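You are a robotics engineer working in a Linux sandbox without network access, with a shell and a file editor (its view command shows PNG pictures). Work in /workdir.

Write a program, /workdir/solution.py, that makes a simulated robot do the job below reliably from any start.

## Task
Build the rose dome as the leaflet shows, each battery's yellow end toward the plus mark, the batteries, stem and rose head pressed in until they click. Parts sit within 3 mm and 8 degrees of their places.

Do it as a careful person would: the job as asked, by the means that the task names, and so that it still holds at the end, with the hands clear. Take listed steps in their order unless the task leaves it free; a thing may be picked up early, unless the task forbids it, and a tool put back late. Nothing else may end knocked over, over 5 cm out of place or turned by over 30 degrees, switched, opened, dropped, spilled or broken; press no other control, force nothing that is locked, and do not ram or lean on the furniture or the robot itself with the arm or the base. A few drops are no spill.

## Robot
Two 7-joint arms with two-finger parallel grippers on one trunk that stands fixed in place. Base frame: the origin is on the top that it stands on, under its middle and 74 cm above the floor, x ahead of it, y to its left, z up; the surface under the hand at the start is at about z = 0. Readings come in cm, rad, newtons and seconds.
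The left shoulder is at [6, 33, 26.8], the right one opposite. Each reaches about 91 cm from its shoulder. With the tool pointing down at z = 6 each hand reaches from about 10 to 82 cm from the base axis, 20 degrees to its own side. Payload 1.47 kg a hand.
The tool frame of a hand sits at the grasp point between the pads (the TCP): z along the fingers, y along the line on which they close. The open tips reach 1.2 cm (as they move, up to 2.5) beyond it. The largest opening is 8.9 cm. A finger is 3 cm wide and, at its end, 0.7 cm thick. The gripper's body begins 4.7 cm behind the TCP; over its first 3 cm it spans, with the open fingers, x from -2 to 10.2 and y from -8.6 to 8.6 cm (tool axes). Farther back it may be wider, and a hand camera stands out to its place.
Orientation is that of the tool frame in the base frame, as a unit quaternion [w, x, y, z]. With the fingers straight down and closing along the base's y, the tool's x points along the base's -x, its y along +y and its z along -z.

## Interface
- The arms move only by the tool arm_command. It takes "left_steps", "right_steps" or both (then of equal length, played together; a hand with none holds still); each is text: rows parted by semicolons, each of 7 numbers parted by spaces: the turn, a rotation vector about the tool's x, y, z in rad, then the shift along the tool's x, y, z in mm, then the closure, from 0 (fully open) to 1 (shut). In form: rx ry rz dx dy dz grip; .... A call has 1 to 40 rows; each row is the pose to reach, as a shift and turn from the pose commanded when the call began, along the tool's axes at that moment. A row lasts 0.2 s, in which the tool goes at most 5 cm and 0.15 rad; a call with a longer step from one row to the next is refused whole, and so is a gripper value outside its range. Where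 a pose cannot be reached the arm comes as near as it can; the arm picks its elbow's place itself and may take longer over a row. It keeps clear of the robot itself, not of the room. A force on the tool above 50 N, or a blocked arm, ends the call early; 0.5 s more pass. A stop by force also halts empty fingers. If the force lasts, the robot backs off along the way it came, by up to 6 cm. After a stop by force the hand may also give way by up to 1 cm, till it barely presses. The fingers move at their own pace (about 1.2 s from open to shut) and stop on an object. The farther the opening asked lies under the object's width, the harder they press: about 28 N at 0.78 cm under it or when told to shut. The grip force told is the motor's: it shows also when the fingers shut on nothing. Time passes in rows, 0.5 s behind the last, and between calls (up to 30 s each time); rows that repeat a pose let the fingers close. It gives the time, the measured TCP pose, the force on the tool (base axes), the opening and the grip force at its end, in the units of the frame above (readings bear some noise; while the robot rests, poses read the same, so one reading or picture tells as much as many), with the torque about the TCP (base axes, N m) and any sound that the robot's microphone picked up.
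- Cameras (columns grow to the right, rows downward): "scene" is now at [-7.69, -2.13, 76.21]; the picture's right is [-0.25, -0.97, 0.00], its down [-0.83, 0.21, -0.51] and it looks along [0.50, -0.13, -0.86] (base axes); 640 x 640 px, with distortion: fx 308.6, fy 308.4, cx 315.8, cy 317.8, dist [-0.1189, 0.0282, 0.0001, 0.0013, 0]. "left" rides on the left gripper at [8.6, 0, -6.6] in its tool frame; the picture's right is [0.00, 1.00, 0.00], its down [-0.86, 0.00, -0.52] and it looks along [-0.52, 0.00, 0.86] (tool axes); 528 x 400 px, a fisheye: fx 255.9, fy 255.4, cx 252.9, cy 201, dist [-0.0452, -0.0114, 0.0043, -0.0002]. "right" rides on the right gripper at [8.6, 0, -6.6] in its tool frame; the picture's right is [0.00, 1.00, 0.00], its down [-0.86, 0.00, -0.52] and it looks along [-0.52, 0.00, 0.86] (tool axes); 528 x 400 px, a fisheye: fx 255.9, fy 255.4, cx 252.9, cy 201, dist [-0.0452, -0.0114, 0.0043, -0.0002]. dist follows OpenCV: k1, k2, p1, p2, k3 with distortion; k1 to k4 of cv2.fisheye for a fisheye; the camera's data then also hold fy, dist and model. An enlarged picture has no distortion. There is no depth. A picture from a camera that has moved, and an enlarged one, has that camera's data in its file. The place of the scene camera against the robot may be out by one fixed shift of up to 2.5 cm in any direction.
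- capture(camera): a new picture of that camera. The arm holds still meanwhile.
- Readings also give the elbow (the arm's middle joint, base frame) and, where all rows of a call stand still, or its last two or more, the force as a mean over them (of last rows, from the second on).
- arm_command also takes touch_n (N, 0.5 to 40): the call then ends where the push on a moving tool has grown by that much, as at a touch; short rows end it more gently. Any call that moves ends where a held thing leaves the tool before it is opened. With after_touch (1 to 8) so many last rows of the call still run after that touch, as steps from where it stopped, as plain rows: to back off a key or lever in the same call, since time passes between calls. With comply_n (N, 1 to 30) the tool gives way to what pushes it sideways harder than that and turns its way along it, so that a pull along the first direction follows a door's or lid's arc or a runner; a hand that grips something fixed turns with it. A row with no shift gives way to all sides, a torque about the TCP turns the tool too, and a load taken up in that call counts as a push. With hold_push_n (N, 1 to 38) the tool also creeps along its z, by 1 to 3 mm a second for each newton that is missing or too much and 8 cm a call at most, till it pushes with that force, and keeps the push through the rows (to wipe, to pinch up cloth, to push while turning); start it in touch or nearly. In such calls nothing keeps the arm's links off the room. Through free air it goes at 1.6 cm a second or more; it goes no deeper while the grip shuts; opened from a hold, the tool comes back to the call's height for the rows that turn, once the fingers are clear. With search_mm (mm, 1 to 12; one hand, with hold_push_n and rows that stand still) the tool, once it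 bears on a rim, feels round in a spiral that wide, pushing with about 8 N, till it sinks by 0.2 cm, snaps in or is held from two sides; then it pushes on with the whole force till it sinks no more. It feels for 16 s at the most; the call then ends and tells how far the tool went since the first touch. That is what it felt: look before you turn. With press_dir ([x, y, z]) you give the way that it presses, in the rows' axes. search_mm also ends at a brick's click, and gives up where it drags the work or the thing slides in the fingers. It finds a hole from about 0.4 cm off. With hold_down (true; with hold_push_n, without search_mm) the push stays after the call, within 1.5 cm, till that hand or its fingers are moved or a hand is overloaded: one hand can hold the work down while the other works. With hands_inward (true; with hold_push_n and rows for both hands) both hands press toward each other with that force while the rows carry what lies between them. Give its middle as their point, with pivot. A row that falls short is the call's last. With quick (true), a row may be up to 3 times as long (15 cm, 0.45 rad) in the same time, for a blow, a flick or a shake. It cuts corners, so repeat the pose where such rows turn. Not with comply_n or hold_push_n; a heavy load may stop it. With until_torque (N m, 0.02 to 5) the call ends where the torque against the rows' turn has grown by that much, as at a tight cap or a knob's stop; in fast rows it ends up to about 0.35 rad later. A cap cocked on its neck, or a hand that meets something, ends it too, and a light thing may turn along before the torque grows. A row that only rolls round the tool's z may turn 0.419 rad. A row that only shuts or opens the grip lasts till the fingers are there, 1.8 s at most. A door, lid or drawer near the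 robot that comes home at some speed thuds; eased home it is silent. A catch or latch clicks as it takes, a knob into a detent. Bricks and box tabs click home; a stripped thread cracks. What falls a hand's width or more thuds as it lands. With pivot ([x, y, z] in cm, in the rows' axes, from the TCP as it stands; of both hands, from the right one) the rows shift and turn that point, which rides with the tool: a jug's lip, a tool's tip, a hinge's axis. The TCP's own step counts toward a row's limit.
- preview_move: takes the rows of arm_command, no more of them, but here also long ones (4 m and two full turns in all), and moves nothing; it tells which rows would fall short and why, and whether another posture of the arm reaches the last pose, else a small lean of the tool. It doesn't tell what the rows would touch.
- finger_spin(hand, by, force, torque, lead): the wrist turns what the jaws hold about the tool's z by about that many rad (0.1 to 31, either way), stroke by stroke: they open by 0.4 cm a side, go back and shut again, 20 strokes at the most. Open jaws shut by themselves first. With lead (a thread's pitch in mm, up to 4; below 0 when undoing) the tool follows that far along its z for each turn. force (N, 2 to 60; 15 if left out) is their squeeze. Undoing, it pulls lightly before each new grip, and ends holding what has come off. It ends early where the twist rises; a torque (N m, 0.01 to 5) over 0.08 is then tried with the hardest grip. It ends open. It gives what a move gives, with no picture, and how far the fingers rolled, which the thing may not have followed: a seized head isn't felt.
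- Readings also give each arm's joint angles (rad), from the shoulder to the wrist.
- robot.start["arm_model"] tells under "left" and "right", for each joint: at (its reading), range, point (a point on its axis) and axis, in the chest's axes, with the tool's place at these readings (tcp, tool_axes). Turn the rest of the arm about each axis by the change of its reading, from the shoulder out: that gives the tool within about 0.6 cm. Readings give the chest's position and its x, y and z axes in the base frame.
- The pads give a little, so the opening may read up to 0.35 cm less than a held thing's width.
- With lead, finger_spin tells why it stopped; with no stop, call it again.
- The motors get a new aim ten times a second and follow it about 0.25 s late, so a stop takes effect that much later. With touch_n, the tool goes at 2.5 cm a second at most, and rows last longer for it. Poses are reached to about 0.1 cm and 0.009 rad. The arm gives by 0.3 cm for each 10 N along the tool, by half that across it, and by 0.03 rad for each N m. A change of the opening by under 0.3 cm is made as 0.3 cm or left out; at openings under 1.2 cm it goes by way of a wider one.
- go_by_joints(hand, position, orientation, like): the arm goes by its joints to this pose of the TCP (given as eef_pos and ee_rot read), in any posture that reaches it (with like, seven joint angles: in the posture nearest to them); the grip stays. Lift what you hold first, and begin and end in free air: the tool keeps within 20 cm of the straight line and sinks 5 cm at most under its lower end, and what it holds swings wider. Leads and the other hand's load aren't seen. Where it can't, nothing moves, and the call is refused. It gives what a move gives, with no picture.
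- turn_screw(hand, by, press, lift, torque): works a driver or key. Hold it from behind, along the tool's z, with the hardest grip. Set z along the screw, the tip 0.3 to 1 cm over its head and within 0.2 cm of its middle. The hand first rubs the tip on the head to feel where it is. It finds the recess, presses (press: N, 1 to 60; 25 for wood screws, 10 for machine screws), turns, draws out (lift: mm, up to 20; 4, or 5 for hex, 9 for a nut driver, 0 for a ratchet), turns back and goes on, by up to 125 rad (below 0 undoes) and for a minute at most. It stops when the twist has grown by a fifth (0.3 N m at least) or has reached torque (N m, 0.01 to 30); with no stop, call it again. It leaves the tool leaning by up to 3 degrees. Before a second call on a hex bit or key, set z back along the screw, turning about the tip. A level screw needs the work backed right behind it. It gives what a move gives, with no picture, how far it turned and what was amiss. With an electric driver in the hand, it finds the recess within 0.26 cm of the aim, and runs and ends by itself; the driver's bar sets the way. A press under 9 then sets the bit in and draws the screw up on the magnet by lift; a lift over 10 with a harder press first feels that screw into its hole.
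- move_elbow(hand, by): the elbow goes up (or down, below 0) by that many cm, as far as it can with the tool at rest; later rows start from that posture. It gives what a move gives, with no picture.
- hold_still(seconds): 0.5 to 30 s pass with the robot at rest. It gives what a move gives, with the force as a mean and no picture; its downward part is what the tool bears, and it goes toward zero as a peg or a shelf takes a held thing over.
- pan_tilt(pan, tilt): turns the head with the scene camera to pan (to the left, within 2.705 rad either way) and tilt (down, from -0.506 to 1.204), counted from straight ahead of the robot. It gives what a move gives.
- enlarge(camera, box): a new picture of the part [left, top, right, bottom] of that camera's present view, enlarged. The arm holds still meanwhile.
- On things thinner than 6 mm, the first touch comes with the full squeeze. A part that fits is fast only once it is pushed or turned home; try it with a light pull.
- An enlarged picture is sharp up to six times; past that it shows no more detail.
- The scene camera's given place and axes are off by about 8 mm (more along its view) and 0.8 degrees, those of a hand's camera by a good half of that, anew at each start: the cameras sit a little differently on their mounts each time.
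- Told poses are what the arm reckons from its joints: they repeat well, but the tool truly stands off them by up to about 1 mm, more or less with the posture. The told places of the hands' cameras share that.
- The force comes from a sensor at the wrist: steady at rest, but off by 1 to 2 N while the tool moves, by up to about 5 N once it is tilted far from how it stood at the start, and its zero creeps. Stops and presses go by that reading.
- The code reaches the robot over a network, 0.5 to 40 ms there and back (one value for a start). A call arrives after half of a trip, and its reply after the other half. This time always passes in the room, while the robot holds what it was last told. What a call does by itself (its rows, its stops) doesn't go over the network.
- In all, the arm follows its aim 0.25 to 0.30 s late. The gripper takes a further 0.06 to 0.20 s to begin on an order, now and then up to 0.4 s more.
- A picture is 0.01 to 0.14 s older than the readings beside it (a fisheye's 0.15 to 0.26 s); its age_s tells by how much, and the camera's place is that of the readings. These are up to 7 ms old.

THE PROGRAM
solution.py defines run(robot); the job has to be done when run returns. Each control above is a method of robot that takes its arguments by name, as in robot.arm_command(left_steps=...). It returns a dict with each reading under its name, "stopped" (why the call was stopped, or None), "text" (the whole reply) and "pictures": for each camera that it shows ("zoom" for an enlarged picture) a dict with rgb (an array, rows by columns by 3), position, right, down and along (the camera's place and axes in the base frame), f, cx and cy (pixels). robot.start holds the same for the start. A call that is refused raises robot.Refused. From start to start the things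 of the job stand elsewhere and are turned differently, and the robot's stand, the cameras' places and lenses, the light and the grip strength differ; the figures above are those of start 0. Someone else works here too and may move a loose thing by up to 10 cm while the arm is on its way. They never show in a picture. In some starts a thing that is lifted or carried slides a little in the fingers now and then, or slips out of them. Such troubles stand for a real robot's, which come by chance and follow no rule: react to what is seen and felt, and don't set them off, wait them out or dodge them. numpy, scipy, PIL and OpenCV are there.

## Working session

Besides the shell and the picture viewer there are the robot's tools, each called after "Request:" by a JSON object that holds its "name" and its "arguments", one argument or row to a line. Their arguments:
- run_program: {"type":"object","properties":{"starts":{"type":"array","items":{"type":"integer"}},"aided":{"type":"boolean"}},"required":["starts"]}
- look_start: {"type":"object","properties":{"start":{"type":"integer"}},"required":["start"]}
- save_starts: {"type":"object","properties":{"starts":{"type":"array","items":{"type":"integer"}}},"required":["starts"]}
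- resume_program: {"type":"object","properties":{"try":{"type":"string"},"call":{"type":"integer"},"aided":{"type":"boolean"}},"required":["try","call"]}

Start 0 reads:
clock: 0.0
left_eef_pos: [46.3, -0.0, 35.32]
left_ee_rot: [0.0, -0.001, 1.0, 0.0]
left_wrist_force: [0.0, 0.0, 0.0]
left_moment: [0.0, 0.0, 0.0]
left_finger_gap: 8.88
left_finger_force: 0.1
left_joint angles: [0.546, 0.157, 0.159, 1.492, -0.024, 1.494, -2.436]
left_elbow: [13.88, 27.2, 54.91]
right_eef_pos: [46.85, -43.79, 30.93]
right_ee_rot: [0.001, 0.0, 1.0, -0.001]
right_wrist_force: [0.0, 0.0, 0.0]
right_moment: [0.0, 0.0, 0.0]
right_finger_gap: 8.88
right_finger_force: 0.0
right_joint angles: [-1.124, -0.279, 0.761, 2.011, 0.195, 1.339, 2.714]
right_elbow: [7.39, -27.39, 55.99]
chest position: [-0.03, 0.02, 26.8]
chest axes: [[1.0, 0.0004, 0.0], [-0.0004, 1.0, 0.0], [0.0, 0.0, 1.0]]
head pan, tilt: [-0.251, 1.031]
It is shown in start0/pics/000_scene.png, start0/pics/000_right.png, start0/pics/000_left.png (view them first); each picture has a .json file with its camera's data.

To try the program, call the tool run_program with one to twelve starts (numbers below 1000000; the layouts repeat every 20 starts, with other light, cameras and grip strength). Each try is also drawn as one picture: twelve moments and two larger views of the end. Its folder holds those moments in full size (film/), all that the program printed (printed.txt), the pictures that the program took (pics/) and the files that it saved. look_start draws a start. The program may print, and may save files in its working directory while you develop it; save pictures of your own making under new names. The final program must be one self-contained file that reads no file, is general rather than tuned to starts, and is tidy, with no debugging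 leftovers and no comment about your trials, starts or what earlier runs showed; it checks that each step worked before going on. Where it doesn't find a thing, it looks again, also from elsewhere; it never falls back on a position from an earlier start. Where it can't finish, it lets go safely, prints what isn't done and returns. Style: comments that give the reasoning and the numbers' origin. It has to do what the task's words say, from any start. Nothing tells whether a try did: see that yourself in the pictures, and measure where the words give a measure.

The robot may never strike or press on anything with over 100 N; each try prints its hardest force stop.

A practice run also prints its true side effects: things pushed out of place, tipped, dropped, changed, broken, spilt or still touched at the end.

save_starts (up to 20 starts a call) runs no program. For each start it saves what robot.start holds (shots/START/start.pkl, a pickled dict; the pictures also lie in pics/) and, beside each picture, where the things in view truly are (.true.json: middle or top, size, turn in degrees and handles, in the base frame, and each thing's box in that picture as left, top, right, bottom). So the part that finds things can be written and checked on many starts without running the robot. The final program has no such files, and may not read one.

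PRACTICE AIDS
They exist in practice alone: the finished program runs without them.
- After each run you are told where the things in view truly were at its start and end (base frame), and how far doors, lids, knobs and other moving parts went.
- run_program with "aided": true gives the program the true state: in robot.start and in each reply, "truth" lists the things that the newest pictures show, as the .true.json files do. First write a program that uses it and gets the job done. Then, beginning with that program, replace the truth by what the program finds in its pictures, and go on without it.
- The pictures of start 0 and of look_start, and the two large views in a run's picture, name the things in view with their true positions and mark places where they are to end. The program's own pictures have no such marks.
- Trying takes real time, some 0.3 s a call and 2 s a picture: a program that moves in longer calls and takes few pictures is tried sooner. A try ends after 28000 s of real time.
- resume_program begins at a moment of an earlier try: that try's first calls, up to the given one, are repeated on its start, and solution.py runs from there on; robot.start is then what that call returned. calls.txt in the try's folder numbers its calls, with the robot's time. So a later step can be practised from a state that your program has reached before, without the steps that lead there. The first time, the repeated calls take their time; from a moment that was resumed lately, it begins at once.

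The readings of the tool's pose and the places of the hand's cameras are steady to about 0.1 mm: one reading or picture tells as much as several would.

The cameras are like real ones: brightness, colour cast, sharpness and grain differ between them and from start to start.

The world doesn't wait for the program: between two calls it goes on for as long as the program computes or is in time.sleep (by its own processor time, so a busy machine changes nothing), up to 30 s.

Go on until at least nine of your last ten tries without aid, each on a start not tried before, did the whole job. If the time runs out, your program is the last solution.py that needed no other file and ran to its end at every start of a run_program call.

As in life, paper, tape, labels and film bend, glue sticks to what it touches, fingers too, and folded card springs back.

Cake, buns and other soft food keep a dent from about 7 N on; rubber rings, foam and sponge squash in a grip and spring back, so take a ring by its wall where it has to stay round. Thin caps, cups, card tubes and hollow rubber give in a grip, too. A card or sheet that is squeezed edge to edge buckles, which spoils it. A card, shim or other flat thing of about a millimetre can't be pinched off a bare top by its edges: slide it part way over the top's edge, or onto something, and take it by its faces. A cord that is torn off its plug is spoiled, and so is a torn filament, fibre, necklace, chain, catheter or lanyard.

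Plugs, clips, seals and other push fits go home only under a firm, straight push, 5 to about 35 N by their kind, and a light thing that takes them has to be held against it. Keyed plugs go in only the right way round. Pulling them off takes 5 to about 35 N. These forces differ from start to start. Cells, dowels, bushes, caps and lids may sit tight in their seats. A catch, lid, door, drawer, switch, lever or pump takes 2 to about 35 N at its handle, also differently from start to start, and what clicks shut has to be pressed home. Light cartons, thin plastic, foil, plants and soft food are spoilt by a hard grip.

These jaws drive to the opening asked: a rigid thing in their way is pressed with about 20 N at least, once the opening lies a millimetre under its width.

```bash
cd /workdir; ls -laR . | head -50; cat start0/pics/*.json; nproc; free -g; python3 -V
```

```text
.:
total 16
drwxr-xr-x  4 agent agent 4096 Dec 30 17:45 .
drwxr-xr-x 22 root  root  4096 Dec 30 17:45 ..
drwxr-xr-x  2 agent agent 4096 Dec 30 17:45 pics
drwxr-xr-x  3 agent agent 4096 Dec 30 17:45 start0

./pics:
total 8
drwxr-xr-x 2 agent agent 4096 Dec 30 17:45 .
drwxr-xr-x 4 agent agent 4096 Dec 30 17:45 ..

./start0:
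total 12
drwxr-xr-x 3 agent agent 4096 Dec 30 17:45 .
drwxr-xr-x 4 agent agent 4096 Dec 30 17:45 ..
drwxr-xr-x 2 agent agent 4096 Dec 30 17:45 pics

./start0/pics:
total 1276
drwxr-xr-x 2 agent agent   4096 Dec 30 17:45 .
drwxr-xr-x 3 agent agent   4096 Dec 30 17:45 ..
-rw-r--r-- 1 agent agent    267 Jan  1  1970 000_left.json
-rw-r--r-- 1 agent agent 326433 Jan  1  1970 000_left.png
-rw-r--r-- 1 agent agent    270 Jan  1  1970 000_right.json
-rw-r--r-- 1 agent agent 310889 Jan  1  1970 000_right.png
-rw-r--r-- 1 agent agent    272 Jan  1  1970 000_scene.json
-rw-r--r-- 1 agent agent 643603 Jan  1  1970 000_scene.png
{"position": [37.68, -0.01, 41.84], "right": [0.0, 1.0, 0.0011], "down": [0.8559, -0.0006, 0.5172], "along": [0.5172, 0.0009, -0.8559], "f": 255.9, "cx": 252.9, "cy": 201.0, "fy": 255.4, "dist": [-0.0452, -0.0114, 0.0043, -0.0002], "model": "fisheye", "age_s": 0.185}{"position": [38.2, -43.86, 37.46], "right": [0.0004, 1.0, -0.0008], "down": [0.8553, 0.0001, 0.5181], "along": [0.5181, -0.001, -0.8553], "f": 255.9, "cx": 252.9, "cy": 201.0, "fy": 255.4, "dist": [-0.0452, -0.0114, 0.0043, -0.0002], "model": "fisheye", "age_s": 0.223}{"position": [-7.69, -2.13, 76.21], "right": [-0.2481, -0.9687, 0.0], "down": [-0.8316, 0.213, -0.513], "along": [0.4969, -0.1273, -0.8584], "f": 308.6, "cx": 315.8, "cy": 317.8, "fy": 308.4, "dist": [-0.1189, 0.0282, 0.0001, 0.0013, 0], "model": "radial", "age_s": 0.097}2
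               total        used        free      shared  buff/cache   available
Mem:               3           0           3           0           0           3
Swap:              0           0           0
Python 3.13.15
```

View /workdir/start0/pics/000_scene.png

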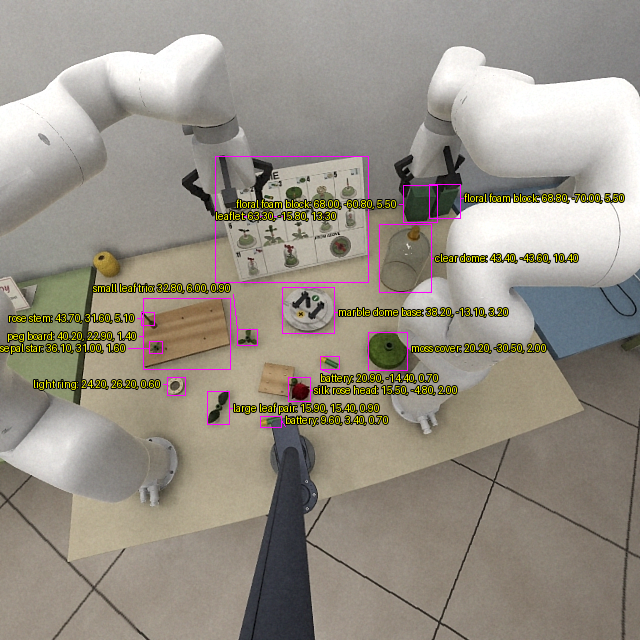

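View /workdir/start0/pics/000_right.png

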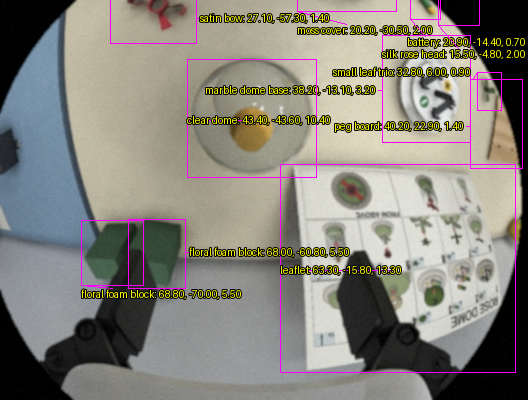

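View /workdir/start0/pics/000_left.png

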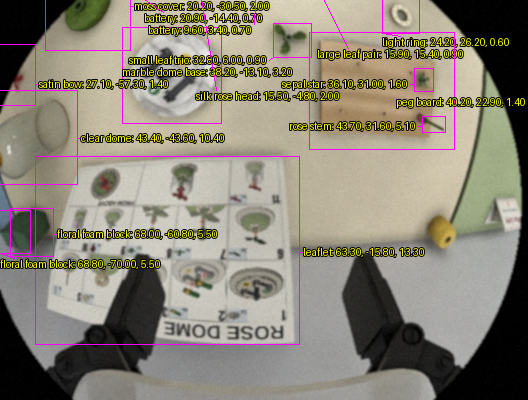

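Request:
{"name": "save_starts", "arguments": {
  "starts": [0,1,2,3,4,5,6,7,8,9,10,11,12,13,14,15,16,17,18,19]
}}

```text
shots/0: start.pkl, pics/000_scene.true.json, pics/000_right.true.json, pics/000_left.true.json
shots/1: start.pkl, pics/000_scene.true.json, pics/000_right.true.json, pics/000_left.true.json
shots/2: start.pkl, pics/000_scene.true.json, pics/000_right.true.json, pics/000_left.true.json
shots/3: start.pkl, pics/000_scene.true.json, pics/000_right.true.json, pics/000_left.true.json
shots/4: start.pkl, pics/000_scene.true.json, pics/000_right.true.json, pics/000_left.true.json
shots/5: start.pkl, pics/000_scene.true.json, pics/000_right.true.json, pics/000_left.true.json
shots/6: start.pkl, pics/000_scene.true.json, pics/000_right.true.json, pics/000_left.true.json
shots/7: start.pkl, pics/000_scene.true.json, pics/000_right.true.json, pics/000_left.true.json
shots/8: start.pkl, pics/000_scene.true.json, pics/000_right.true.json, pics/000_left.true.json
shots/9: start.pkl, pics/000_scene.true.json, pics/000_right.true.json, pics/000_left.true.json
shots/10: start.pkl, pics/000_scene.true.json, pics/000_right.true.json, pics/000_left.true.json
shots/11: start.pkl, pics/000_scene.true.json, pics/000_right.true.json, pics/000_left.true.json
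shots/12: start.pkl, pics/000_scene.true.json, pics/000_right.true.json, pics/000_left.true.json
shots/13: start.pkl, pics/000_scene.true.json, pics/000_right.true.json, pics/000_left.true.json
shots/14: start.pkl, pics/000_scene.true.json, pics/000_right.true.json, pics/000_left.true.json
shots/15: start.pkl, pics/000_scene.true.json, pics/000_right.true.json, pics/000_left.true.json
shots/16: start.pkl, pics/000_scene.true.json, pics/000_right.true.json, pics/000_left.true.json
shots/17: start.pkl, pics/000_scene.true.json, pics/000_right.true.json, pics/000_left.true.json
shots/18: start.pkl, pics/000_scene.true.json, pics/000_right.true.json, pics/000_left.true.json
shots/19: start.pkl, pics/000_scene.true.json, pics/000_right.true.json, pics/000_left.true.json
```

```bash
cd /workdir; ls -R shots | head -30; cat shots/0/pics/*scene*.true.json; python3 -c "
import pickle
d=pickle.load(open('shots/0/start.pkl','rb'))
for k,v in d.items():
    if k=='pictures':
        for c,p in v.items(): print(c,{a:(b if a!='rgb' else b.shape) for a,b in p.items()})
    else: print(k,repr(v))
"; pip list 2>/dev/null
```

```text
shots:
0
1
10
11
12
13
14
15
16
17
18
19
2
3
4
5
6
7
8
9

shots/0:
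pics
start.pkl

shots/0/pics:
000_left.json
000_left.png
000_left.true.json
{"time_s": 0.0, "things": [{"name": "marble dome base", "centre": [38.2, -13.1, 3.2], "size": [14.8, 14.8, 6.4], "yaw": 128.0, "tilt": 0, "foot_top_z": [0.0, 6.4], "box": [282, 287, 334, 333]}, {"name": "moss cover", "centre": [20.2, -30.5, 2.0], "size": [10.5, 10.5, 4.0], "yaw": -97.0, "tilt": 0, "foot_top_z": [0.0, 4.0], "box": [368, 332, 407, 370]}, {"name": "light ring", "centre": [24.2, 26.2, 0.6], "size": [4.6, 4.6, 1.1], "yaw": -146.0, "tilt": 0, "foot_top_z": [0.0, 1.1], "box": [167, 377, 185, 395]}, {"name": "large leaf pair", "centre": [15.9, 15.4, 0.9], "size": [9.2, 3.0, 1.9], "yaw": 141.0, "tilt": 0, "foot_top_z": [0.0, 1.9], "box": [207, 391, 229, 424]}, {"name": "small leaf trio", "centre": [32.8, 6.0, 0.9], "size": [5.1, 5.5, 1.8], "yaw": 101.0, "tilt": 0, "foot_top_z": [0.0, 1.8], "box": [237, 329, 257, 345]}, {"name": "sepal star", "centre": [36.1, 31.0, 1.6], "size": [3.5, 3.6, 1.2], "yaw": 112.0, "tilt": 0, "foot_top_z": [1.0, 2.2], "box": [149, 341, 162, 353]}, {"name": "clear dome", "centre": [43.4, -43.6, 10.4], "size": [12.1, 12.1, 20.8], "yaw": 69.0, "tilt": 0, "foot_top_z": [0.0, 20.8], "box": [379, 224, 431, 292]}, {"name": "satin bow", "centre": [27.1, -57.3, 1.4], "size": [9.5, 8.0, 2.7], "yaw": 65.0, "tilt": 0, "foot_top_z": [0.0, 2.7]}, {"name": "battery", "centre": [20.9, -14.4, 0.7], "size": [4.9, 1.4, 1.5], "yaw": 47.0, "tilt": 0, "foot_top_z": [0.0, 1.5], "box": [320, 356, 339, 369]}, {"name": "battery", "centre": [9.6, 3.4, 0.7], "size": [4.9, 1.4, 1.5], "yaw": 90.0, "tilt": 0, "foot_top_z": [0.0, 1.5], "box": [260, 416, 281, 427]}, {"name": "rose stem", "centre": [43.7, 31.6, 5.1], "size": [1.3, 1.3, 7.7], "yaw": -87.0, "tilt": 0, "foot_top_z": [1.2, 8.9], "box":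 [141, 312, 154, 325]}, {"name": "silk rose head", "centre": [15.5, -4.8, 2.0], "size": [5.1, 5.1, 6.3], "yaw": 95.0, "tilt": 78, "foot_top_z": [-2.1, 6.2], "box": [288, 377, 310, 401]}, {"name": "leaflet", "centre": [63.3, -15.8, 13.3], "size": [42.0, 19.3, 26.5], "yaw": -89.0, "tilt": 0, "foot_top_z": [0.0, 26.5], "box": [215, 156, 368, 282]}, {"name": "floral foam block", "centre": [68.0, -60.8, 5.5], "size": [7.5, 5.5, 11.0], "yaw": -99.0, "tilt": 0, "foot_top_z": [0.0, 11.0], "box": [403, 185, 437, 222]}, {"name": "peg board", "centre": [40.2, 22.9, 1.4], "size": [24.0, 16.0, 2.8], "yaw": -87.0, "tilt": 0, "foot_top_z": [0.0, 2.8], "box": [143, 298, 230, 369]}, {"name": "floral foam block", "centre": [68.8, -70.0, 5.5], "size": [7.5, 5.5, 11.0], "yaw": -86.0, "tilt": 0, "foot_top_z": [0.0, 11.0], "box": [429, 184, 460, 218]}]}stopped None
text 'clock: 0.0\nleft_eef_pos: [46.3, -0.0, 35.32]\nleft_ee_rot: [0.0, -0.001, 1.0, 0.0]\nleft_wrist_force: [0.0, 0.0, 0.0]\nleft_moment: [0.0, 0.0, 0.0]\nleft_finger_gap: 8.88\nleft_finger_force: 0.1\nleft_joint angles: [0.546, 0.157, 0.159, 1.492, -0.024, 1.494, -2.436]\nleft_elbow: [13.88, 27.2, 54.91]\nright_eef_pos: [46.85, -43.79, 30.93]\nright_ee_rot: [0.001, 0.0, 1.0, -0.001]\nright_wrist_force: [0.0, 0.0, 0.0]\nright_moment: [0.0, 0.0, 0.0]\nright_finger_gap: 8.88\nright_finger_force: 0.0\nright_joint angles: [-1.124, -0.279, 0.761, 2.011, 0.195, 1.339, 2.714]\nright_elbow: [7.39, -27.39, 55.99]\nchest position: [-0.03, 0.02, 26.8]\nchest axes: [[1.0, 0.0004, 0.0], [-0.0004, 1.0, 0.0], [0.0, 0.0, 1.0]]\nhead pan, tilt: [-0.251, 1.031]'
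clock 0.0
left_eef_pos [46.3, -0.0, 35.32]
left_ee_rot [0.0, -0.001, 1.0, 0.0]
left_wrist_force [0.0, 0.0, 0.0]
left_moment [0.0, 0.0, 0.0]
left_finger_gap 8.88
left_finger_force 0.1
left_joint angles [0.546, 0.157, 0.159, 1.492, -0.024, 1.494, -2.436]
left_elbow [13.88, 27.2, 54.91]
right_eef_pos [46.85, -43.79, 30.93]
right_ee_rot [0.001, 0.0, 1.0, -0.001]
right_wrist_force [0.0, 0.0, 0.0]
right_moment [0.0, 0.0, 0.0]
right_finger_gap 8.88
right_finger_force 0.0
right_joint angles [-1.124, -0.279, 0.761, 2.011, 0.195, 1.339, 2.714]
right_elbow [7.39, -27.39, 55.99]
chest position [-0.03, 0.02, 26.8]
chest axes [[1.0, 0.0004, 0.0], [-0.0004, 1.0, 0.0], [0.0, 0.0, 1.0]]
head pan, tilt [-0.251, 1.031]
scene {'position': array([-7.69, -2.13, 76.21]), 'right': array([-0.2481, -0.9687,  0.    ]), 'down': array([-0.8316,  0.213 , -0.513 ]), 'along': array([ 0.4969, -0.1273, -0.8584]), 'f': 308.6, 'cx': 315.8, 'cy': 317.8, 'fy': 308.4, 'dist': array([-1.189e-01,  2.820e-02,  1.000e-04,  1.300e-03,  0.000e+00]), 'model': 'radial', 'age_s': 0.097, 'rgb': (640, 640, 3)}
right {'position': array([ 38.2 , -43.86,  37.46]), 'right': array([ 4.e-04,  1.e+00, -8.e-04]), 'down': array([8.553e-01, 1.000e-04, 5.181e-01]), 'along': array([ 0.5181, -0.001 , -0.8553]), 'f': 255.9, 'cx': 252.9, 'cy': 201.0, 'fy': 255.4, 'dist': array([-0.0452, -0.0114,  0.0043, -0.0002]), 'model': 'fisheye', 'age_s': 0.223, 'rgb': (400, 528, 3)}
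left {'position': array([ 3.768e+01, -1.000e-02,  4.184e+01]), 'right': array([0.    , 1.    , 0.0011]), 'down': array([ 8.559e-01, -6.000e-04,  5.172e-01]), 'along': array([ 0.5172,  0.0009, -0.8559]), 'f': 255.9, 'cx': 252.9, 'cy': 201.0, 'fy': 255.4, 'dist': array([-0.0452, -0.0114,  0.0043, -0.0002]), 'model': 'fisheye', 'age_s': 0.185, 'rgb': (400, 528, 3)}
arm_model {'left': {'at': [0.54559, 0.15778, 0.15865, 1.49261, -0.02513, 1.49313, -2.43683], 'range': [[-3.05433, 3.05433], [-2.02458, 2.05949], [-3.05433, 3.05433], [-0.05236, 3.15905], [-3.05433, 3.05433], [-1.65806, 3.10669], [-3.05433, 3.05433]], 'point': [[6.0, 33.0, 0.0], [6.0, 33.0, 0.0], [9.94, 30.61, 28.94], [13.88, 27.24, 28.12], [40.49, 4.89, 33.19], [40.49, 4.89, 33.19], [46.28, -0.02, 23.49]], 'axis': [[0.0, 0.0, -1.0], [0.5189, 0.8548, 0.0], [-0.1344, 0.0816, -0.9876], [0.6458, 0.7631, -0.0248], [-0.7598, 0.6455, 0.0776], [0.6475, 0.7621, 0.0003], [-0.0001, -0.0003, 1.0]], 'slides': [False, False, False, False, False, False, False], 'tcp': [46.29, -0.02, 8.51], 'tool_axes': [[-1.0, -0.0005, -0.0001], [-0.0005, 1.0, 0.0003], [0.0001, 0.0003, -1.0]]}, 'right': {'at': [-1.12399, -0.27995, 0.76114, 2.01079, 0.19635, 1.33902, 2.71346], 'range': [[-3.05433, 3.05433], [-2.02458, 2.05949], [-3.05433, 3.05433], [-0.05236, 3.15905], [-3.05433, 3.05433], [-1.65806, 3.10669], [-3.05433, 3.05433]], 'point': [[6.0, -33.0, 0.0], [6.0, -33.0, 0.0], [2.5, -25.7, 28.16], [7.35, -27.43, 29.21], [39.89, -40.62, 28.79], [39.89, -40.62, 28.79], [46.81, -43.78, 19.1]], 'axis': [[0.0, 0.0, 1.0], [0.9019, 0.432, 0.0], [-0.1193, 0.2491, 0.9611], [0.3665, 0.9107, -0.1905], [0.8857, -0.4043, -0.2284], [0.4151, 0.9098, -0.0006], [0.001, -0.0011, -1.0]], 'slides': [False, False, False, False, False, False, False], 'tcp': [46.83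, -43.8, 4.12], 'tool_axes': [[-1.0, -0.0001, -0.001], [-0.0001, 1.0, -0.0011], [0.001, -0.0011, -1.0]]}}
```

```bash
cd /workdir; python3 -c "
from PIL import Image
for k in range(2):
    W=Image.new('RGB',(640*3,640*2))
    for i in range(6):
        W.paste(Image.open(f'shots/{k*6+i+1}/pics/000_scene.png'),(640*(i%3),640*(i//3)))
    W.save(f'/tmp/m{k}.png')
"
```

```text
(no output)
```

View /tmp/m0.png

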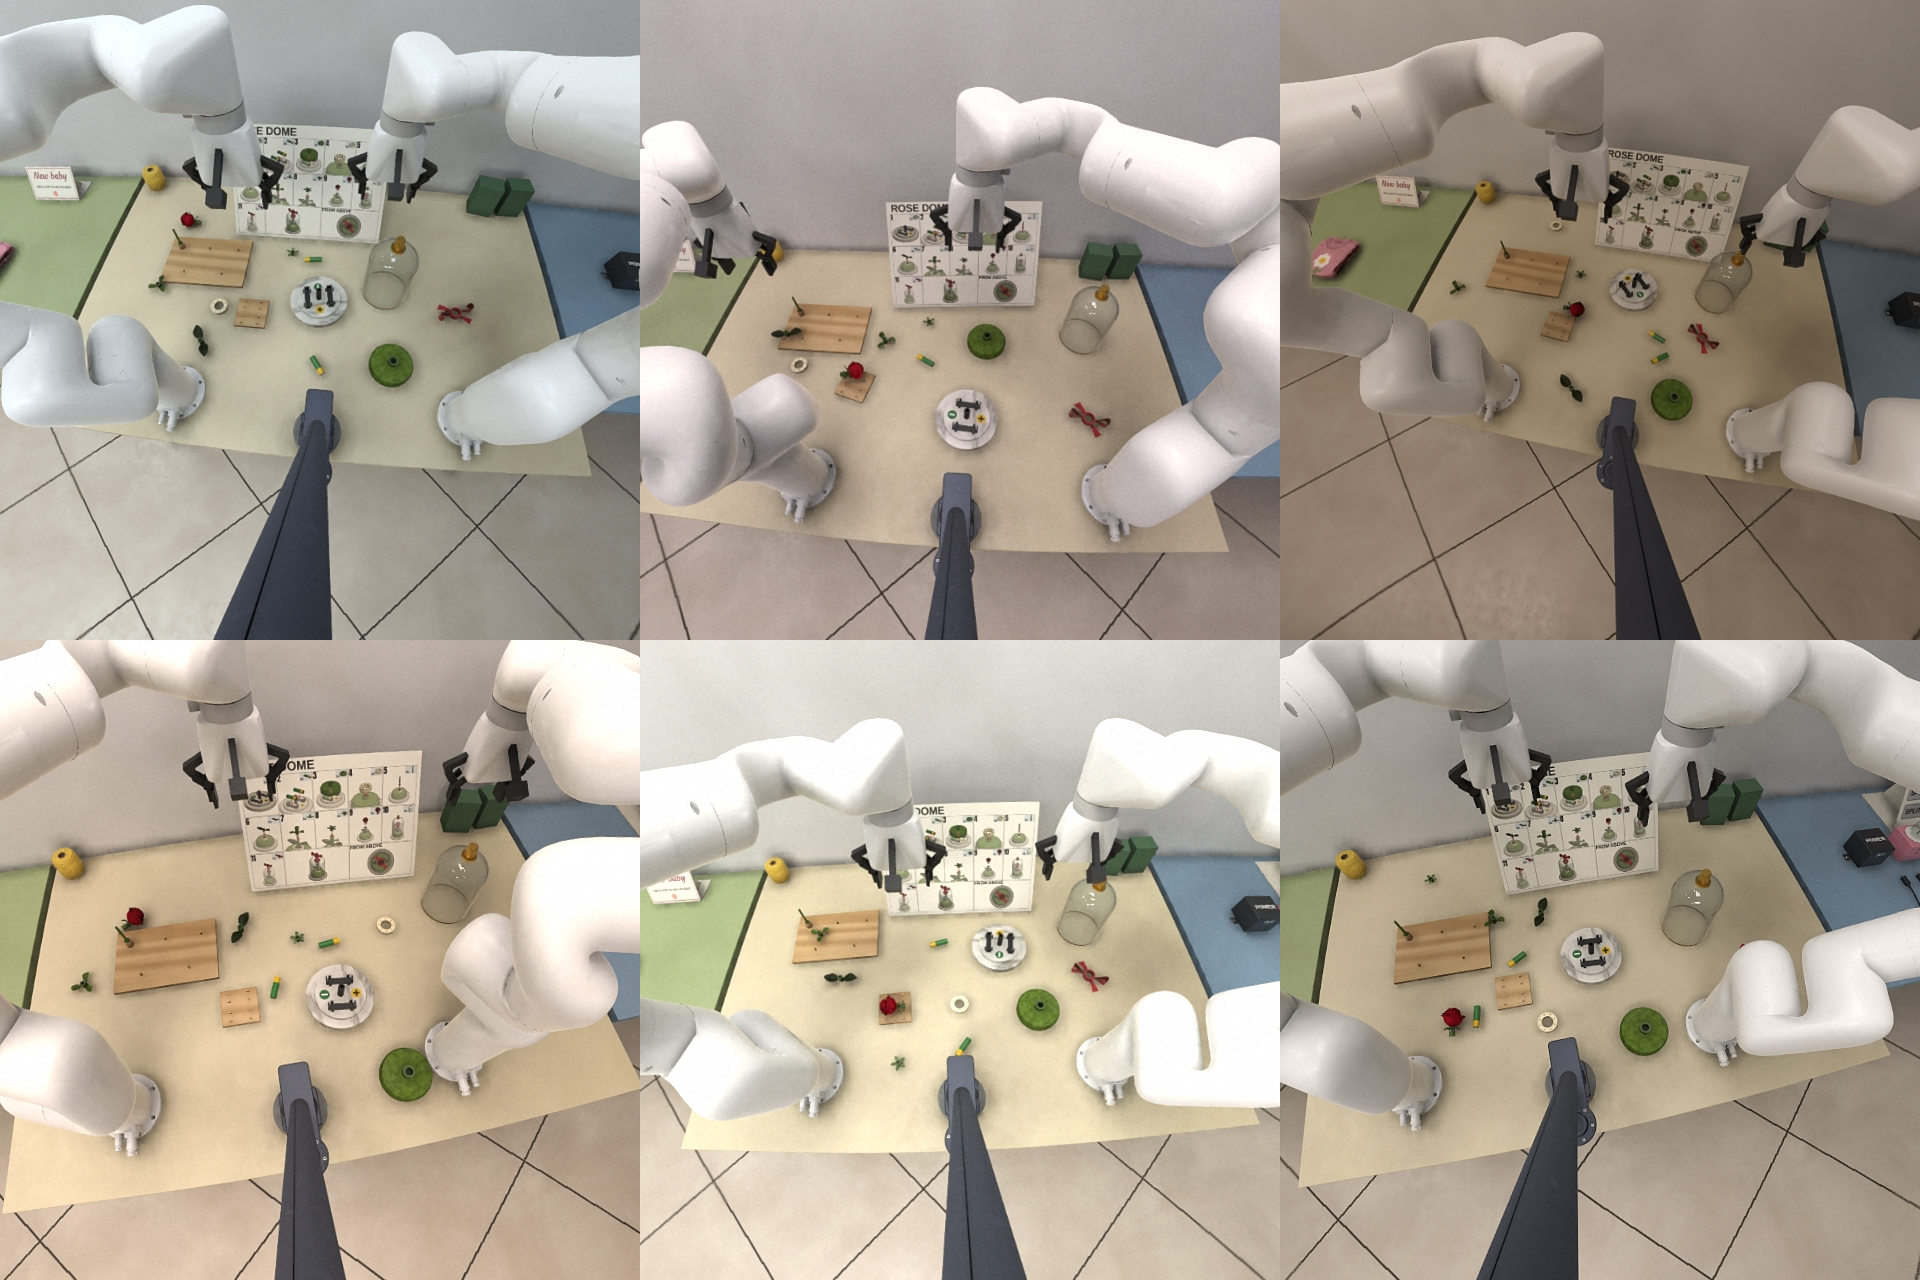

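```bash
cd /workdir; mkdir -p dev; cat > dev/lib0.py <<'E'
import numpy as np, cv2, pickle, time
from scipy.spatial.transform import Rotation as Rot
from PIL import Image
def q2R(q): return Rot.from_quat([q[1],q[2],q[3],q[0]]).as_matrix()
def R2q(R):
    q=Rot.from_matrix(R).as_quat(); return [float(q[3]),float(q[0]),float(q[1]),float(q[2])]
def Rz(a): return Rot.from_rotvec([0,0,a]).as_matrix()
DOWN=np.diag([-1.,1,-1])
def down(yaw=0): return Rz(yaw)@DOWN
def frame(z,y):
    z=np.array(z,float); z/=np.linalg.norm(z); y=np.array(y,float); y-=z*(y@z); y/=np.linalg.norm(y)
    return np.column_stack([np.cross(y,z),y,z])
class Bot:
    def __init__(s,robot):
        s.r=robot; s.last=robot.start; s.cmd={}; s.grip={}
        for h in('left','right'):
            s.cmd[h]=s.pose(h); s.grip[h]=0. if s.last[h+'_finger_force']<3 else 1.
    def pose(s,h): return np.array(s.last[h+'_eef_pos'],float),q2R(s.last[h+'_ee_rot'])
    def rows(s,h,poses,grip):
        p0,R0=s.cmd[h]; out=[]
        for p,R in poses:
            out.append(' '.join('%.5f'%v for v in [*Rot.from_matrix(R0.T@R).as_rotvec(),*(10*R0.T@(p-p0)),grip]))
        return ';'.join(out)
    def move(s,h,p=None,R=None,grip=None,step=4.,rstep=.14,hold=0,**kw):
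        p0,R0=s.cmd[h]; p=p0 if p is None else np.array(p,float); R=R0 if R is None else R
        if grip is not None: s.grip[h]=grip
        rv=Rot.from_matrix(R0.T@R).as_rotvec()
        n=max(1,int(np.ceil(max(np.linalg.norm(p-p0)/step,np.linalg.norm(rv)/rstep))))
        P=[(p0+(p-p0)*i/n,R0@Rot.from_rotvec(rv*i/n).as_matrix()) for i in range(1,n+1)]+[(p,R)]*hold
        for i in range(0,len(P),40):
            s.last=s.r.arm_command(**{h+'_steps':s.rows(h,P[i:i+40],s.grip[h])},**kw)
            s.cmd[h]=P[i:i+40][-1]
            if s.last['stopped']:
                s.cmd[h]=s.pose(h); print('STOP',s.last['stopped']); break
        e=np.linalg.norm(s.pose(h)[0]-p)
        if e>.3: print('  off by',e, s.pose(h)[0],p)
        return s.last
    def joints(s,h,p,R,like=None):
        kw={} if like is None else dict(like=list(like))
        s.last=s.r.go_by_joints(hand=h,position=[float(v) for v in p],orientation=R2q(R),**kw); s.cmd[h]=(np.array(p,float),R)
        return s.last
def save(name,pic):
    Image.fromarray(pic['rgb']).save(name+'.png'); pickle.dump(pic,open(name+'.pkl','wb'))
E
cat dev/lib0.py > solution.py; cat >> solution.py <<'E'
def run(robot):
    b=Bot(robot)
    print(robot.start.keys(), robot.start.get('truth'))
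    t=time.time()
    r=b.move('right',[35,-45,35]); print(r.keys(), r['text'], r['pictures'].keys(),time.time()-t)
    r=b.move('left',[30,50,35]); print(time.time()-t)
    r=robot.capture(camera='scene'); save('s0',r['pictures']['scene']); print(r['text'],time.time()-t)
    r=robot.enlarge(camera='scene',box=[240,195,410,315]); save('s1',r['pictures']['zoom']); print(r['text'],{k:(v if k!='rgb' else v.shape) for k,v in r['pictures']['zoom'].items()},time.time()-t)
    b.move('right',[38,-1,32],Rot.from_rotvec([0,-.4,0]).as_matrix()@down())
    r=robot.capture(camera='right'); save('r0',r['pictures']['right'])
    r=robot.enlarge(camera='right',box=[100,40,400,300]); save('r1',r['pictures']['zoom']); print(r['text'],{k:(v if k!='rgb' else v.shape) for k,v in r['pictures']['zoom'].items()},time.time()-t)
E
```

```text
(no output)
```

Request:
{"name": "run_program", "arguments": {
  "starts": [2],
  "aided": true
}}

```text
start 2: the program ran to its end; ended at 9 s after 7 calls; force stops 0; side effects: none; picture: runs/002_start2/film.png
truly, at the start (base frame, cm): marble dome base middle [21.7, -1.4, 3.2], turned -96.0 degrees; moss cover middle [43.9, -6.1, 2.0], turned -87.0 degrees; light ring middle [33.5, 43.6, 0.6], turned 63.0 degrees; large leaf pair middle [42.5, 49.9, 1.9], turned 100.0 degrees; small leaf trio middle [43.1, 22.0, 0.9], turned 31.0 degrees; sepal star middle [49.8, 10.3, 0.6], turned 96.0 degrees; clear dome middle [47.6, -32.9, 10.4], turned 147.0 degrees; satin bow middle [23.0, -30.8, 1.4], turned -106.0 degrees; battery middle [37.2, 9.9, 0.7], turned 60.0 degrees; battery middle [25.0, 47.5, 0.7], turned -79.0 degrees; rose stem middle [50.2, 48.3, 5.1], turned -90.0 degrees; silk rose head middle [31.2, 27.7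, 3.6], turned -73.0 degrees; leaflet middle [65.9, 1.1, 13.3], turned -86.0 degrees; peg board middle [46.2, 39.8, 1.4], turned -90.0 degrees; battery rest middle [29.2, 27.2, 0.6], turned -104.0 degrees
truly, at the end (base frame, cm): marble dome base middle [21.7, -1.4, 3.2], turned -96.0 degrees; moss cover middle [43.9, -6.1, 2.0], turned -87.0 degrees; light ring middle [33.5, 43.6, 0.6], turned 63.0 degrees; large leaf pair middle [42.5, 49.9, 1.9], turned 100.0 degrees; small leaf trio middle [43.1, 22.0, 0.9], turned 31.0 degrees; sepal star middle [49.8, 10.3, 0.6], turned 96.0 degrees; clear dome middle [47.6, -32.9, 10.4], turned 147.0 degrees; satin bow middle [23.0, -30.8, 1.4], turned -106.0 degrees; battery middle [37.2, 9.9, 0.7], turned 60.0 degrees; battery middle [25.0, 47.5, 0.7], turned -79.0 degrees; rose stem middle [50.2, 48.3, 5.1], turned -90.0 degrees; silk rose head middle [31.2, 27.7, 3.6], turned -73.0 degrees; leaflet middle [65.9, 1.1, 13.3], turned -86.0 degrees; peg board middle [46.2, 39.8, 1.4], turned -90.0 degrees; battery rest middle [29.2, 27.2, 0.6], turned -104.0 degrees
name': 'silk rose head', 'centre': [31.2, 27.7, 3.6], 'size': [5.1, 5.1, 6.3], 'yaw': -73.0, 'tilt': 123, 'foot_top_z': [-0.8, 8.0]}, {'name': 'leaflet', 'centre': [65.9, 1.1, 13.3], 'size': [42.0, 19.3, 26.5], 'yaw': -86.0, 'tilt': 0, 'foot_top_z': [0.0, 26.5]}, {'name': 'peg board', 'centre': [46.2, 39.8, 1.4], 'size': [24.0, 16.0, 2.8], 'yaw': -90.0, 'tilt': 0, 'foot_top_z': [0.0, 2.8]}, {'name': 'battery rest', 'centre': [29.2, 27.2, 0.6], 'size': [8.0, 8.0, 1.3], 'yaw': -104.0, 'tilt': 0, 'foot_top_z': [0.0, 1.3]}]
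dict_keys(['stopped', 'text', 'clock', 'left_eef_pos', 'left_ee_rot', 'left_wrist_force', 'left_moment', 'left_finger_gap', 'left_finger_force', 'left_joint angles', 'left_elbow', 'right_eef_pos', 'right_ee_rot', 'right_wrist_force', 'right_moment', 'right_finger_gap', 'right_finger_force', 'right_joint angles', 'right_elbow', "right joints allow a turn about the tool's z of", 'chest position', 'chest axes', 'head pan, tilt', 'truth', 'pictures']) clock: 3.2
left_eef_pos: [39.07, 44.54, 31.77]
left_ee_rot: [0.0, -0.001, 1.0, 0.0]
left_wrist_force: [0.0, -0.3, -0.2]
left_moment: [0.04, 0.0, 0.0]
left_finger_gap: 8.88
left_finger_force: 0.0
left_joint angles: [-0.773, -0.471, 0.346, 2.203, 0.157, 1.389, 2.651]
left_elbow: [0.89, 25.49, 55.21]
right_eef_pos: [34.92, -45.06, 34.96]
right_ee_rot: [0.0, -0.001, 1.0, 0.0]
right_wrist_force: [0.2, 0.0, -0.1]
right_moment: [0.01, 0.0, -0.01]
right_finger_gap: 8.88
right_finger_force: 0.1
right_joint angles: [0.634, -0.789, -0.653, 2.173, -0.447, 1.637, -3.037]
right_elbow: [-6.51, -46.12, 50.41]
right joints allow a turn about the tool's z of: [6.283, -1.047]
chest position: [-0.0, 0.0, 26.79]
chest axes: [[1.0, -0.0001, 0.0], [0.0001, 1.0, 0.0], [0.0, 0.0, 1.0]]
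head pan, tilt: [0.059, 0.925] dict_keys([]) 1.6190338134765625
2.305259943008423
taken 3.4673140048980713
3.68 times; it has an f, cx and cy of its own {'position': array([-6.47,  0.58, 77.19]), 'right': array([ 0.06  , -0.9982,  0.    ]), 'down': array([-0.7971, -0.0479, -0.6019]), 'along': array([ 0.6008,  0.0361, -0.7986]), 'f': 1229.9, 'cx': 285.3, 'cy': 556.6, 'age_s': 0.038, 'rgb': (640, 640, 3)} 4.3596227169036865
1.21 times; it has an f, cx and cy of its own {'position': array([27.54, -1.12, 34.74]), 'right': array([ 0.005 ,  1.    , -0.0039]), 'down': array([5.868e-01, 3.000e-04, 8.098e-01]), 'along': array([ 0.8098, -0.0064, -0.5868]), 'f': 308.5, 'cx': 271.4, 'cy': 331.7, 'age_s': 0.213, 'rgb': (528, 528, 3)} 7.5690367221832275
```

```bash
cd /workdir; ls runs/002_start2 runs/002_start2/*/; cat runs/002_start2/calls.txt | cut -c1-200
```

```text
runs/002_start2:
calls.txt
film
film.png
pics
printed.txt
r0.pkl
r0.png
r1.pkl
r1.png
s0.pkl
s0.png
s1.pkl
s1.png
solution.py

runs/002_start2/film/:
00_0s.png
01_0s.png
02_0s.png
03_5s.png
04_5s.png
05_5s.png
06_5s.png
07_5s.png
08_5s.png
09_9s.png
10_9s.png
11_9s.png

runs/002_start2/pics/:
000_left.json
000_left.png
000_right.json
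000_right.png
000_scene.json
000_scene.png
003_scene.json
003_scene.png
004_zoom.json
004_zoom.png
006_right.json
006_right.png
007_zoom.json
007_zoom.png
1 3.2 s arm_command
2 4.5 s arm_command
3 4.6 s capture
4 4.8 s enlarge
5 8.9 s arm_command
6 8.9 s capture
7 9.1 s enlarge
```

View /workdir/runs/002_start2/s1.png

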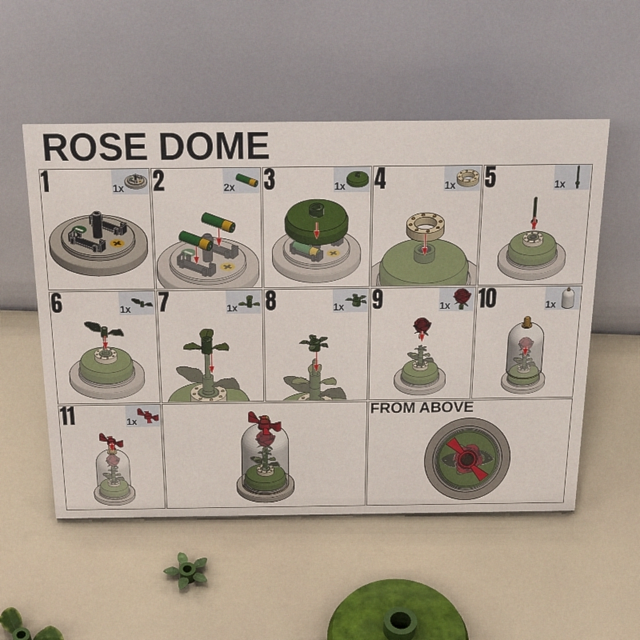

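```bash
cd /workdir; cat >> dev/lib0.py <<'E'
def project(pic,P):
    d=np.atleast_2d(P)-pic['position']; c=np.stack([d@pic['right'],d@pic['down'],d@pic['along']],1)
    x=c[:,:2]/c[:,2:]; k=pic.get('dist')
    if pic.get('model')=='fisheye':
        r=np.linalg.norm(c[:,:2],axis=1)+1e-9; t=np.arctan2(r,c[:,2])
        x=c[:,:2]*(t*(1+k[0]*t**2+k[1]*t**4+k[2]*t**6+k[3]*t**8)/r)[:,None]
    elif k is not None:
        r2=(x**2).sum(1); a,b=x.T; s=1+k[0]*r2+k[1]*r2**2+k[4]*r2**3
        x=np.stack([a*s+2*k[2]*a*b+k[3]*(r2+2*a*a),b*s+k[2]*(r2+2*b*b)+2*k[3]*a*b],1)
    return x*[pic['f'],pic.get('fy',pic['f'])]+[pic['cx'],pic['cy']]
CAMP=np.array([8.6,0,-6.6]); CAMR=np.array([[0,1,0],[-.856,0,-.517],[-.517,0,.856]]).T
def campose(target,along,right,dist):
    a=np.array(along,float);a/=np.linalg.norm(a); r=np.array(right,float); r-=a*(r@a); r/=np.linalg.norm(r)
    C=np.column_stack([r,np.cross(a,r),a]); R=Rot.from_matrix(C@CAMR.T).as_matrix()
    return np.array(target)-a*dist-R@CAMP,R
def zoom(robot,cam,pic,P,rad):
    u=project(pic,P)[0]; w=max(pic['f']*rad/np.linalg.norm(np.array(P)-pic['position']),pic['rgb'].shape[1]/12)
    H,W=pic['rgb'].shape[:2]
    box=[max(0,int(u[0]-w)),max(0,int(u[1]-w)),min(W,int(u[0]+w)),min(H,int(u[1]+w))]
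    return robot.enlarge(camera=cam,box=box)['pictures']['zoom']
E
cat dev/lib0.py > solution.py; cat >> solution.py <<'E'
def run(robot):
    b=Bot(robot)
    T={t['name']:t for t in robot.start['truth']}
    b.move('left',[30,50,35])
    b.move('right',[35,-20,35])
    p,R=campose([62,1,13],[.8,0,-.6],[0,-1,0],30)
    p,R=campose([62,1,13],[.8,0,-.6],[0,1,0],30)
    b.move('right',p,R)
    pic=robot.capture(camera='right')['pictures']['right']; save('r0',pic)
    k=0
    for row,(x,z) in enumerate([(67.5,18.5),(63,11.5),(59,4)]):
        for y in [17,9,1,-7,-15] if row<2 else [17,5,-11]:
            k+=1
            save('p%02d'%k,zoom(robot,'right',pic,[x-(y-1)*.07,y,z],6))
E
```

```text
(no output)
```

Request:
{"name": "run_program", "arguments": {
  "starts": [2],
  "aided": true
}}

```text
start 2: the program ran to its end; ended at 8 s after 17 calls; force stops 0; side effects: none; picture: runs/003_start2/film.png
truly, at the start (base frame, cm): marble dome base middle [21.7, -1.4, 3.2], turned -96.0 degrees; moss cover middle [43.9, -6.1, 2.0], turned -87.0 degrees; light ring middle [33.5, 43.6, 0.6], turned 63.0 degrees; large leaf pair middle [42.5, 49.9, 1.9], turned 100.0 degrees; small leaf trio middle [43.1, 22.0, 0.9], turned 31.0 degrees; sepal star middle [49.8, 10.3, 0.6], turned 96.0 degrees; clear dome middle [47.6, -32.9, 10.4], turned 147.0 degrees; satin bow middle [23.0, -30.8, 1.4], turned -106.0 degrees; battery middle [37.2, 9.9, 0.7], turned 60.0 degrees; battery middle [25.0, 47.5, 0.7], turned -79.0 degrees; rose stem middle [50.2, 48.3, 5.1], turned -90.0 degrees; silk rose head middle [31.2, 27.7, 3.6], turned -73.0 degrees; leaflet middle [65.9, 1.1, 13.3], turned -86.0 degrees; peg board middle [46.2, 39.8, 1.4], turned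 -90.0 degrees; battery rest middle [29.2, 27.2, 0.6], turned -104.0 degrees
truly, at the end (base frame, cm): marble dome base middle [21.7, -1.4, 3.2], turned -96.0 degrees; moss cover middle [43.9, -6.1, 2.0], turned -87.0 degrees; light ring middle [33.5, 43.6, 0.6], turned 63.0 degrees; large leaf pair middle [42.5, 49.9, 1.9], turned 100.0 degrees; small leaf trio middle [43.1, 22.0, 0.9], turned 31.0 degrees; sepal star middle [49.8, 10.3, 0.6], turned 96.0 degrees; clear dome middle [47.6, -32.9, 10.4], turned 147.0 degrees; satin bow middle [23.0, -30.8, 1.4], turned -106.0 degrees; battery middle [37.2, 9.9, 0.7], turned 60.0 degrees; battery middle [25.0, 47.5, 0.7], turned -79.0 degrees; rose stem middle [50.2, 48.3, 5.1], turned -90.0 degrees; silk rose head middle [31.2, 27.7, 3.6], turned -73.0 degrees; leaflet middle [65.9, 1.1, 13.3], turned -86.0 degrees; peg board middle [46.2, 39.8, 1.4], turned -90.0 degrees; battery rest middle [29.2, 27.2, 0.6], turned -104.0 degrees
```

```bash
cd /workdir; cat > dev/mont.py <<'E'
import sys
from PIL import Image,ImageDraw
# usage: mont.py out cols size [rot] files...
out,cols,size=sys.argv[1],int(sys.argv[2]),int(sys.argv[3]); fs=sys.argv[4:]; rot=False
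if fs[0]=='rot': rot=True; fs=fs[1:]
W=Image.new('RGB',(cols*size,size*((len(fs)+cols-1)//cols)))
for i,f in enumerate(fs):
    im=Image.open(f).convert('RGB')
    if rot: im=im.rotate(180)
    s=size/max(im.size); im=im.resize((int(im.size[0]*s),int(im.size[1]*s)),Image.LANCZOS)
    ImageDraw.Draw(im).text((2,2),'/'.join(f.split('/')[-2:])[-34:-4],fill=(255,0,255))
    W.paste(im,(size*(i%cols),size*(i//cols)))
W.save(out)
E
d=$(ls -d runs/* | tail -1); python3 dev/mont.py /tmp/a.png 3 528 rot $d/p0[1-6].png; python3 dev/mont.py /tmp/b.png 3 528 rot $d/p0[7-9].png $d/p1[123].png
```

```text
(no output)
```

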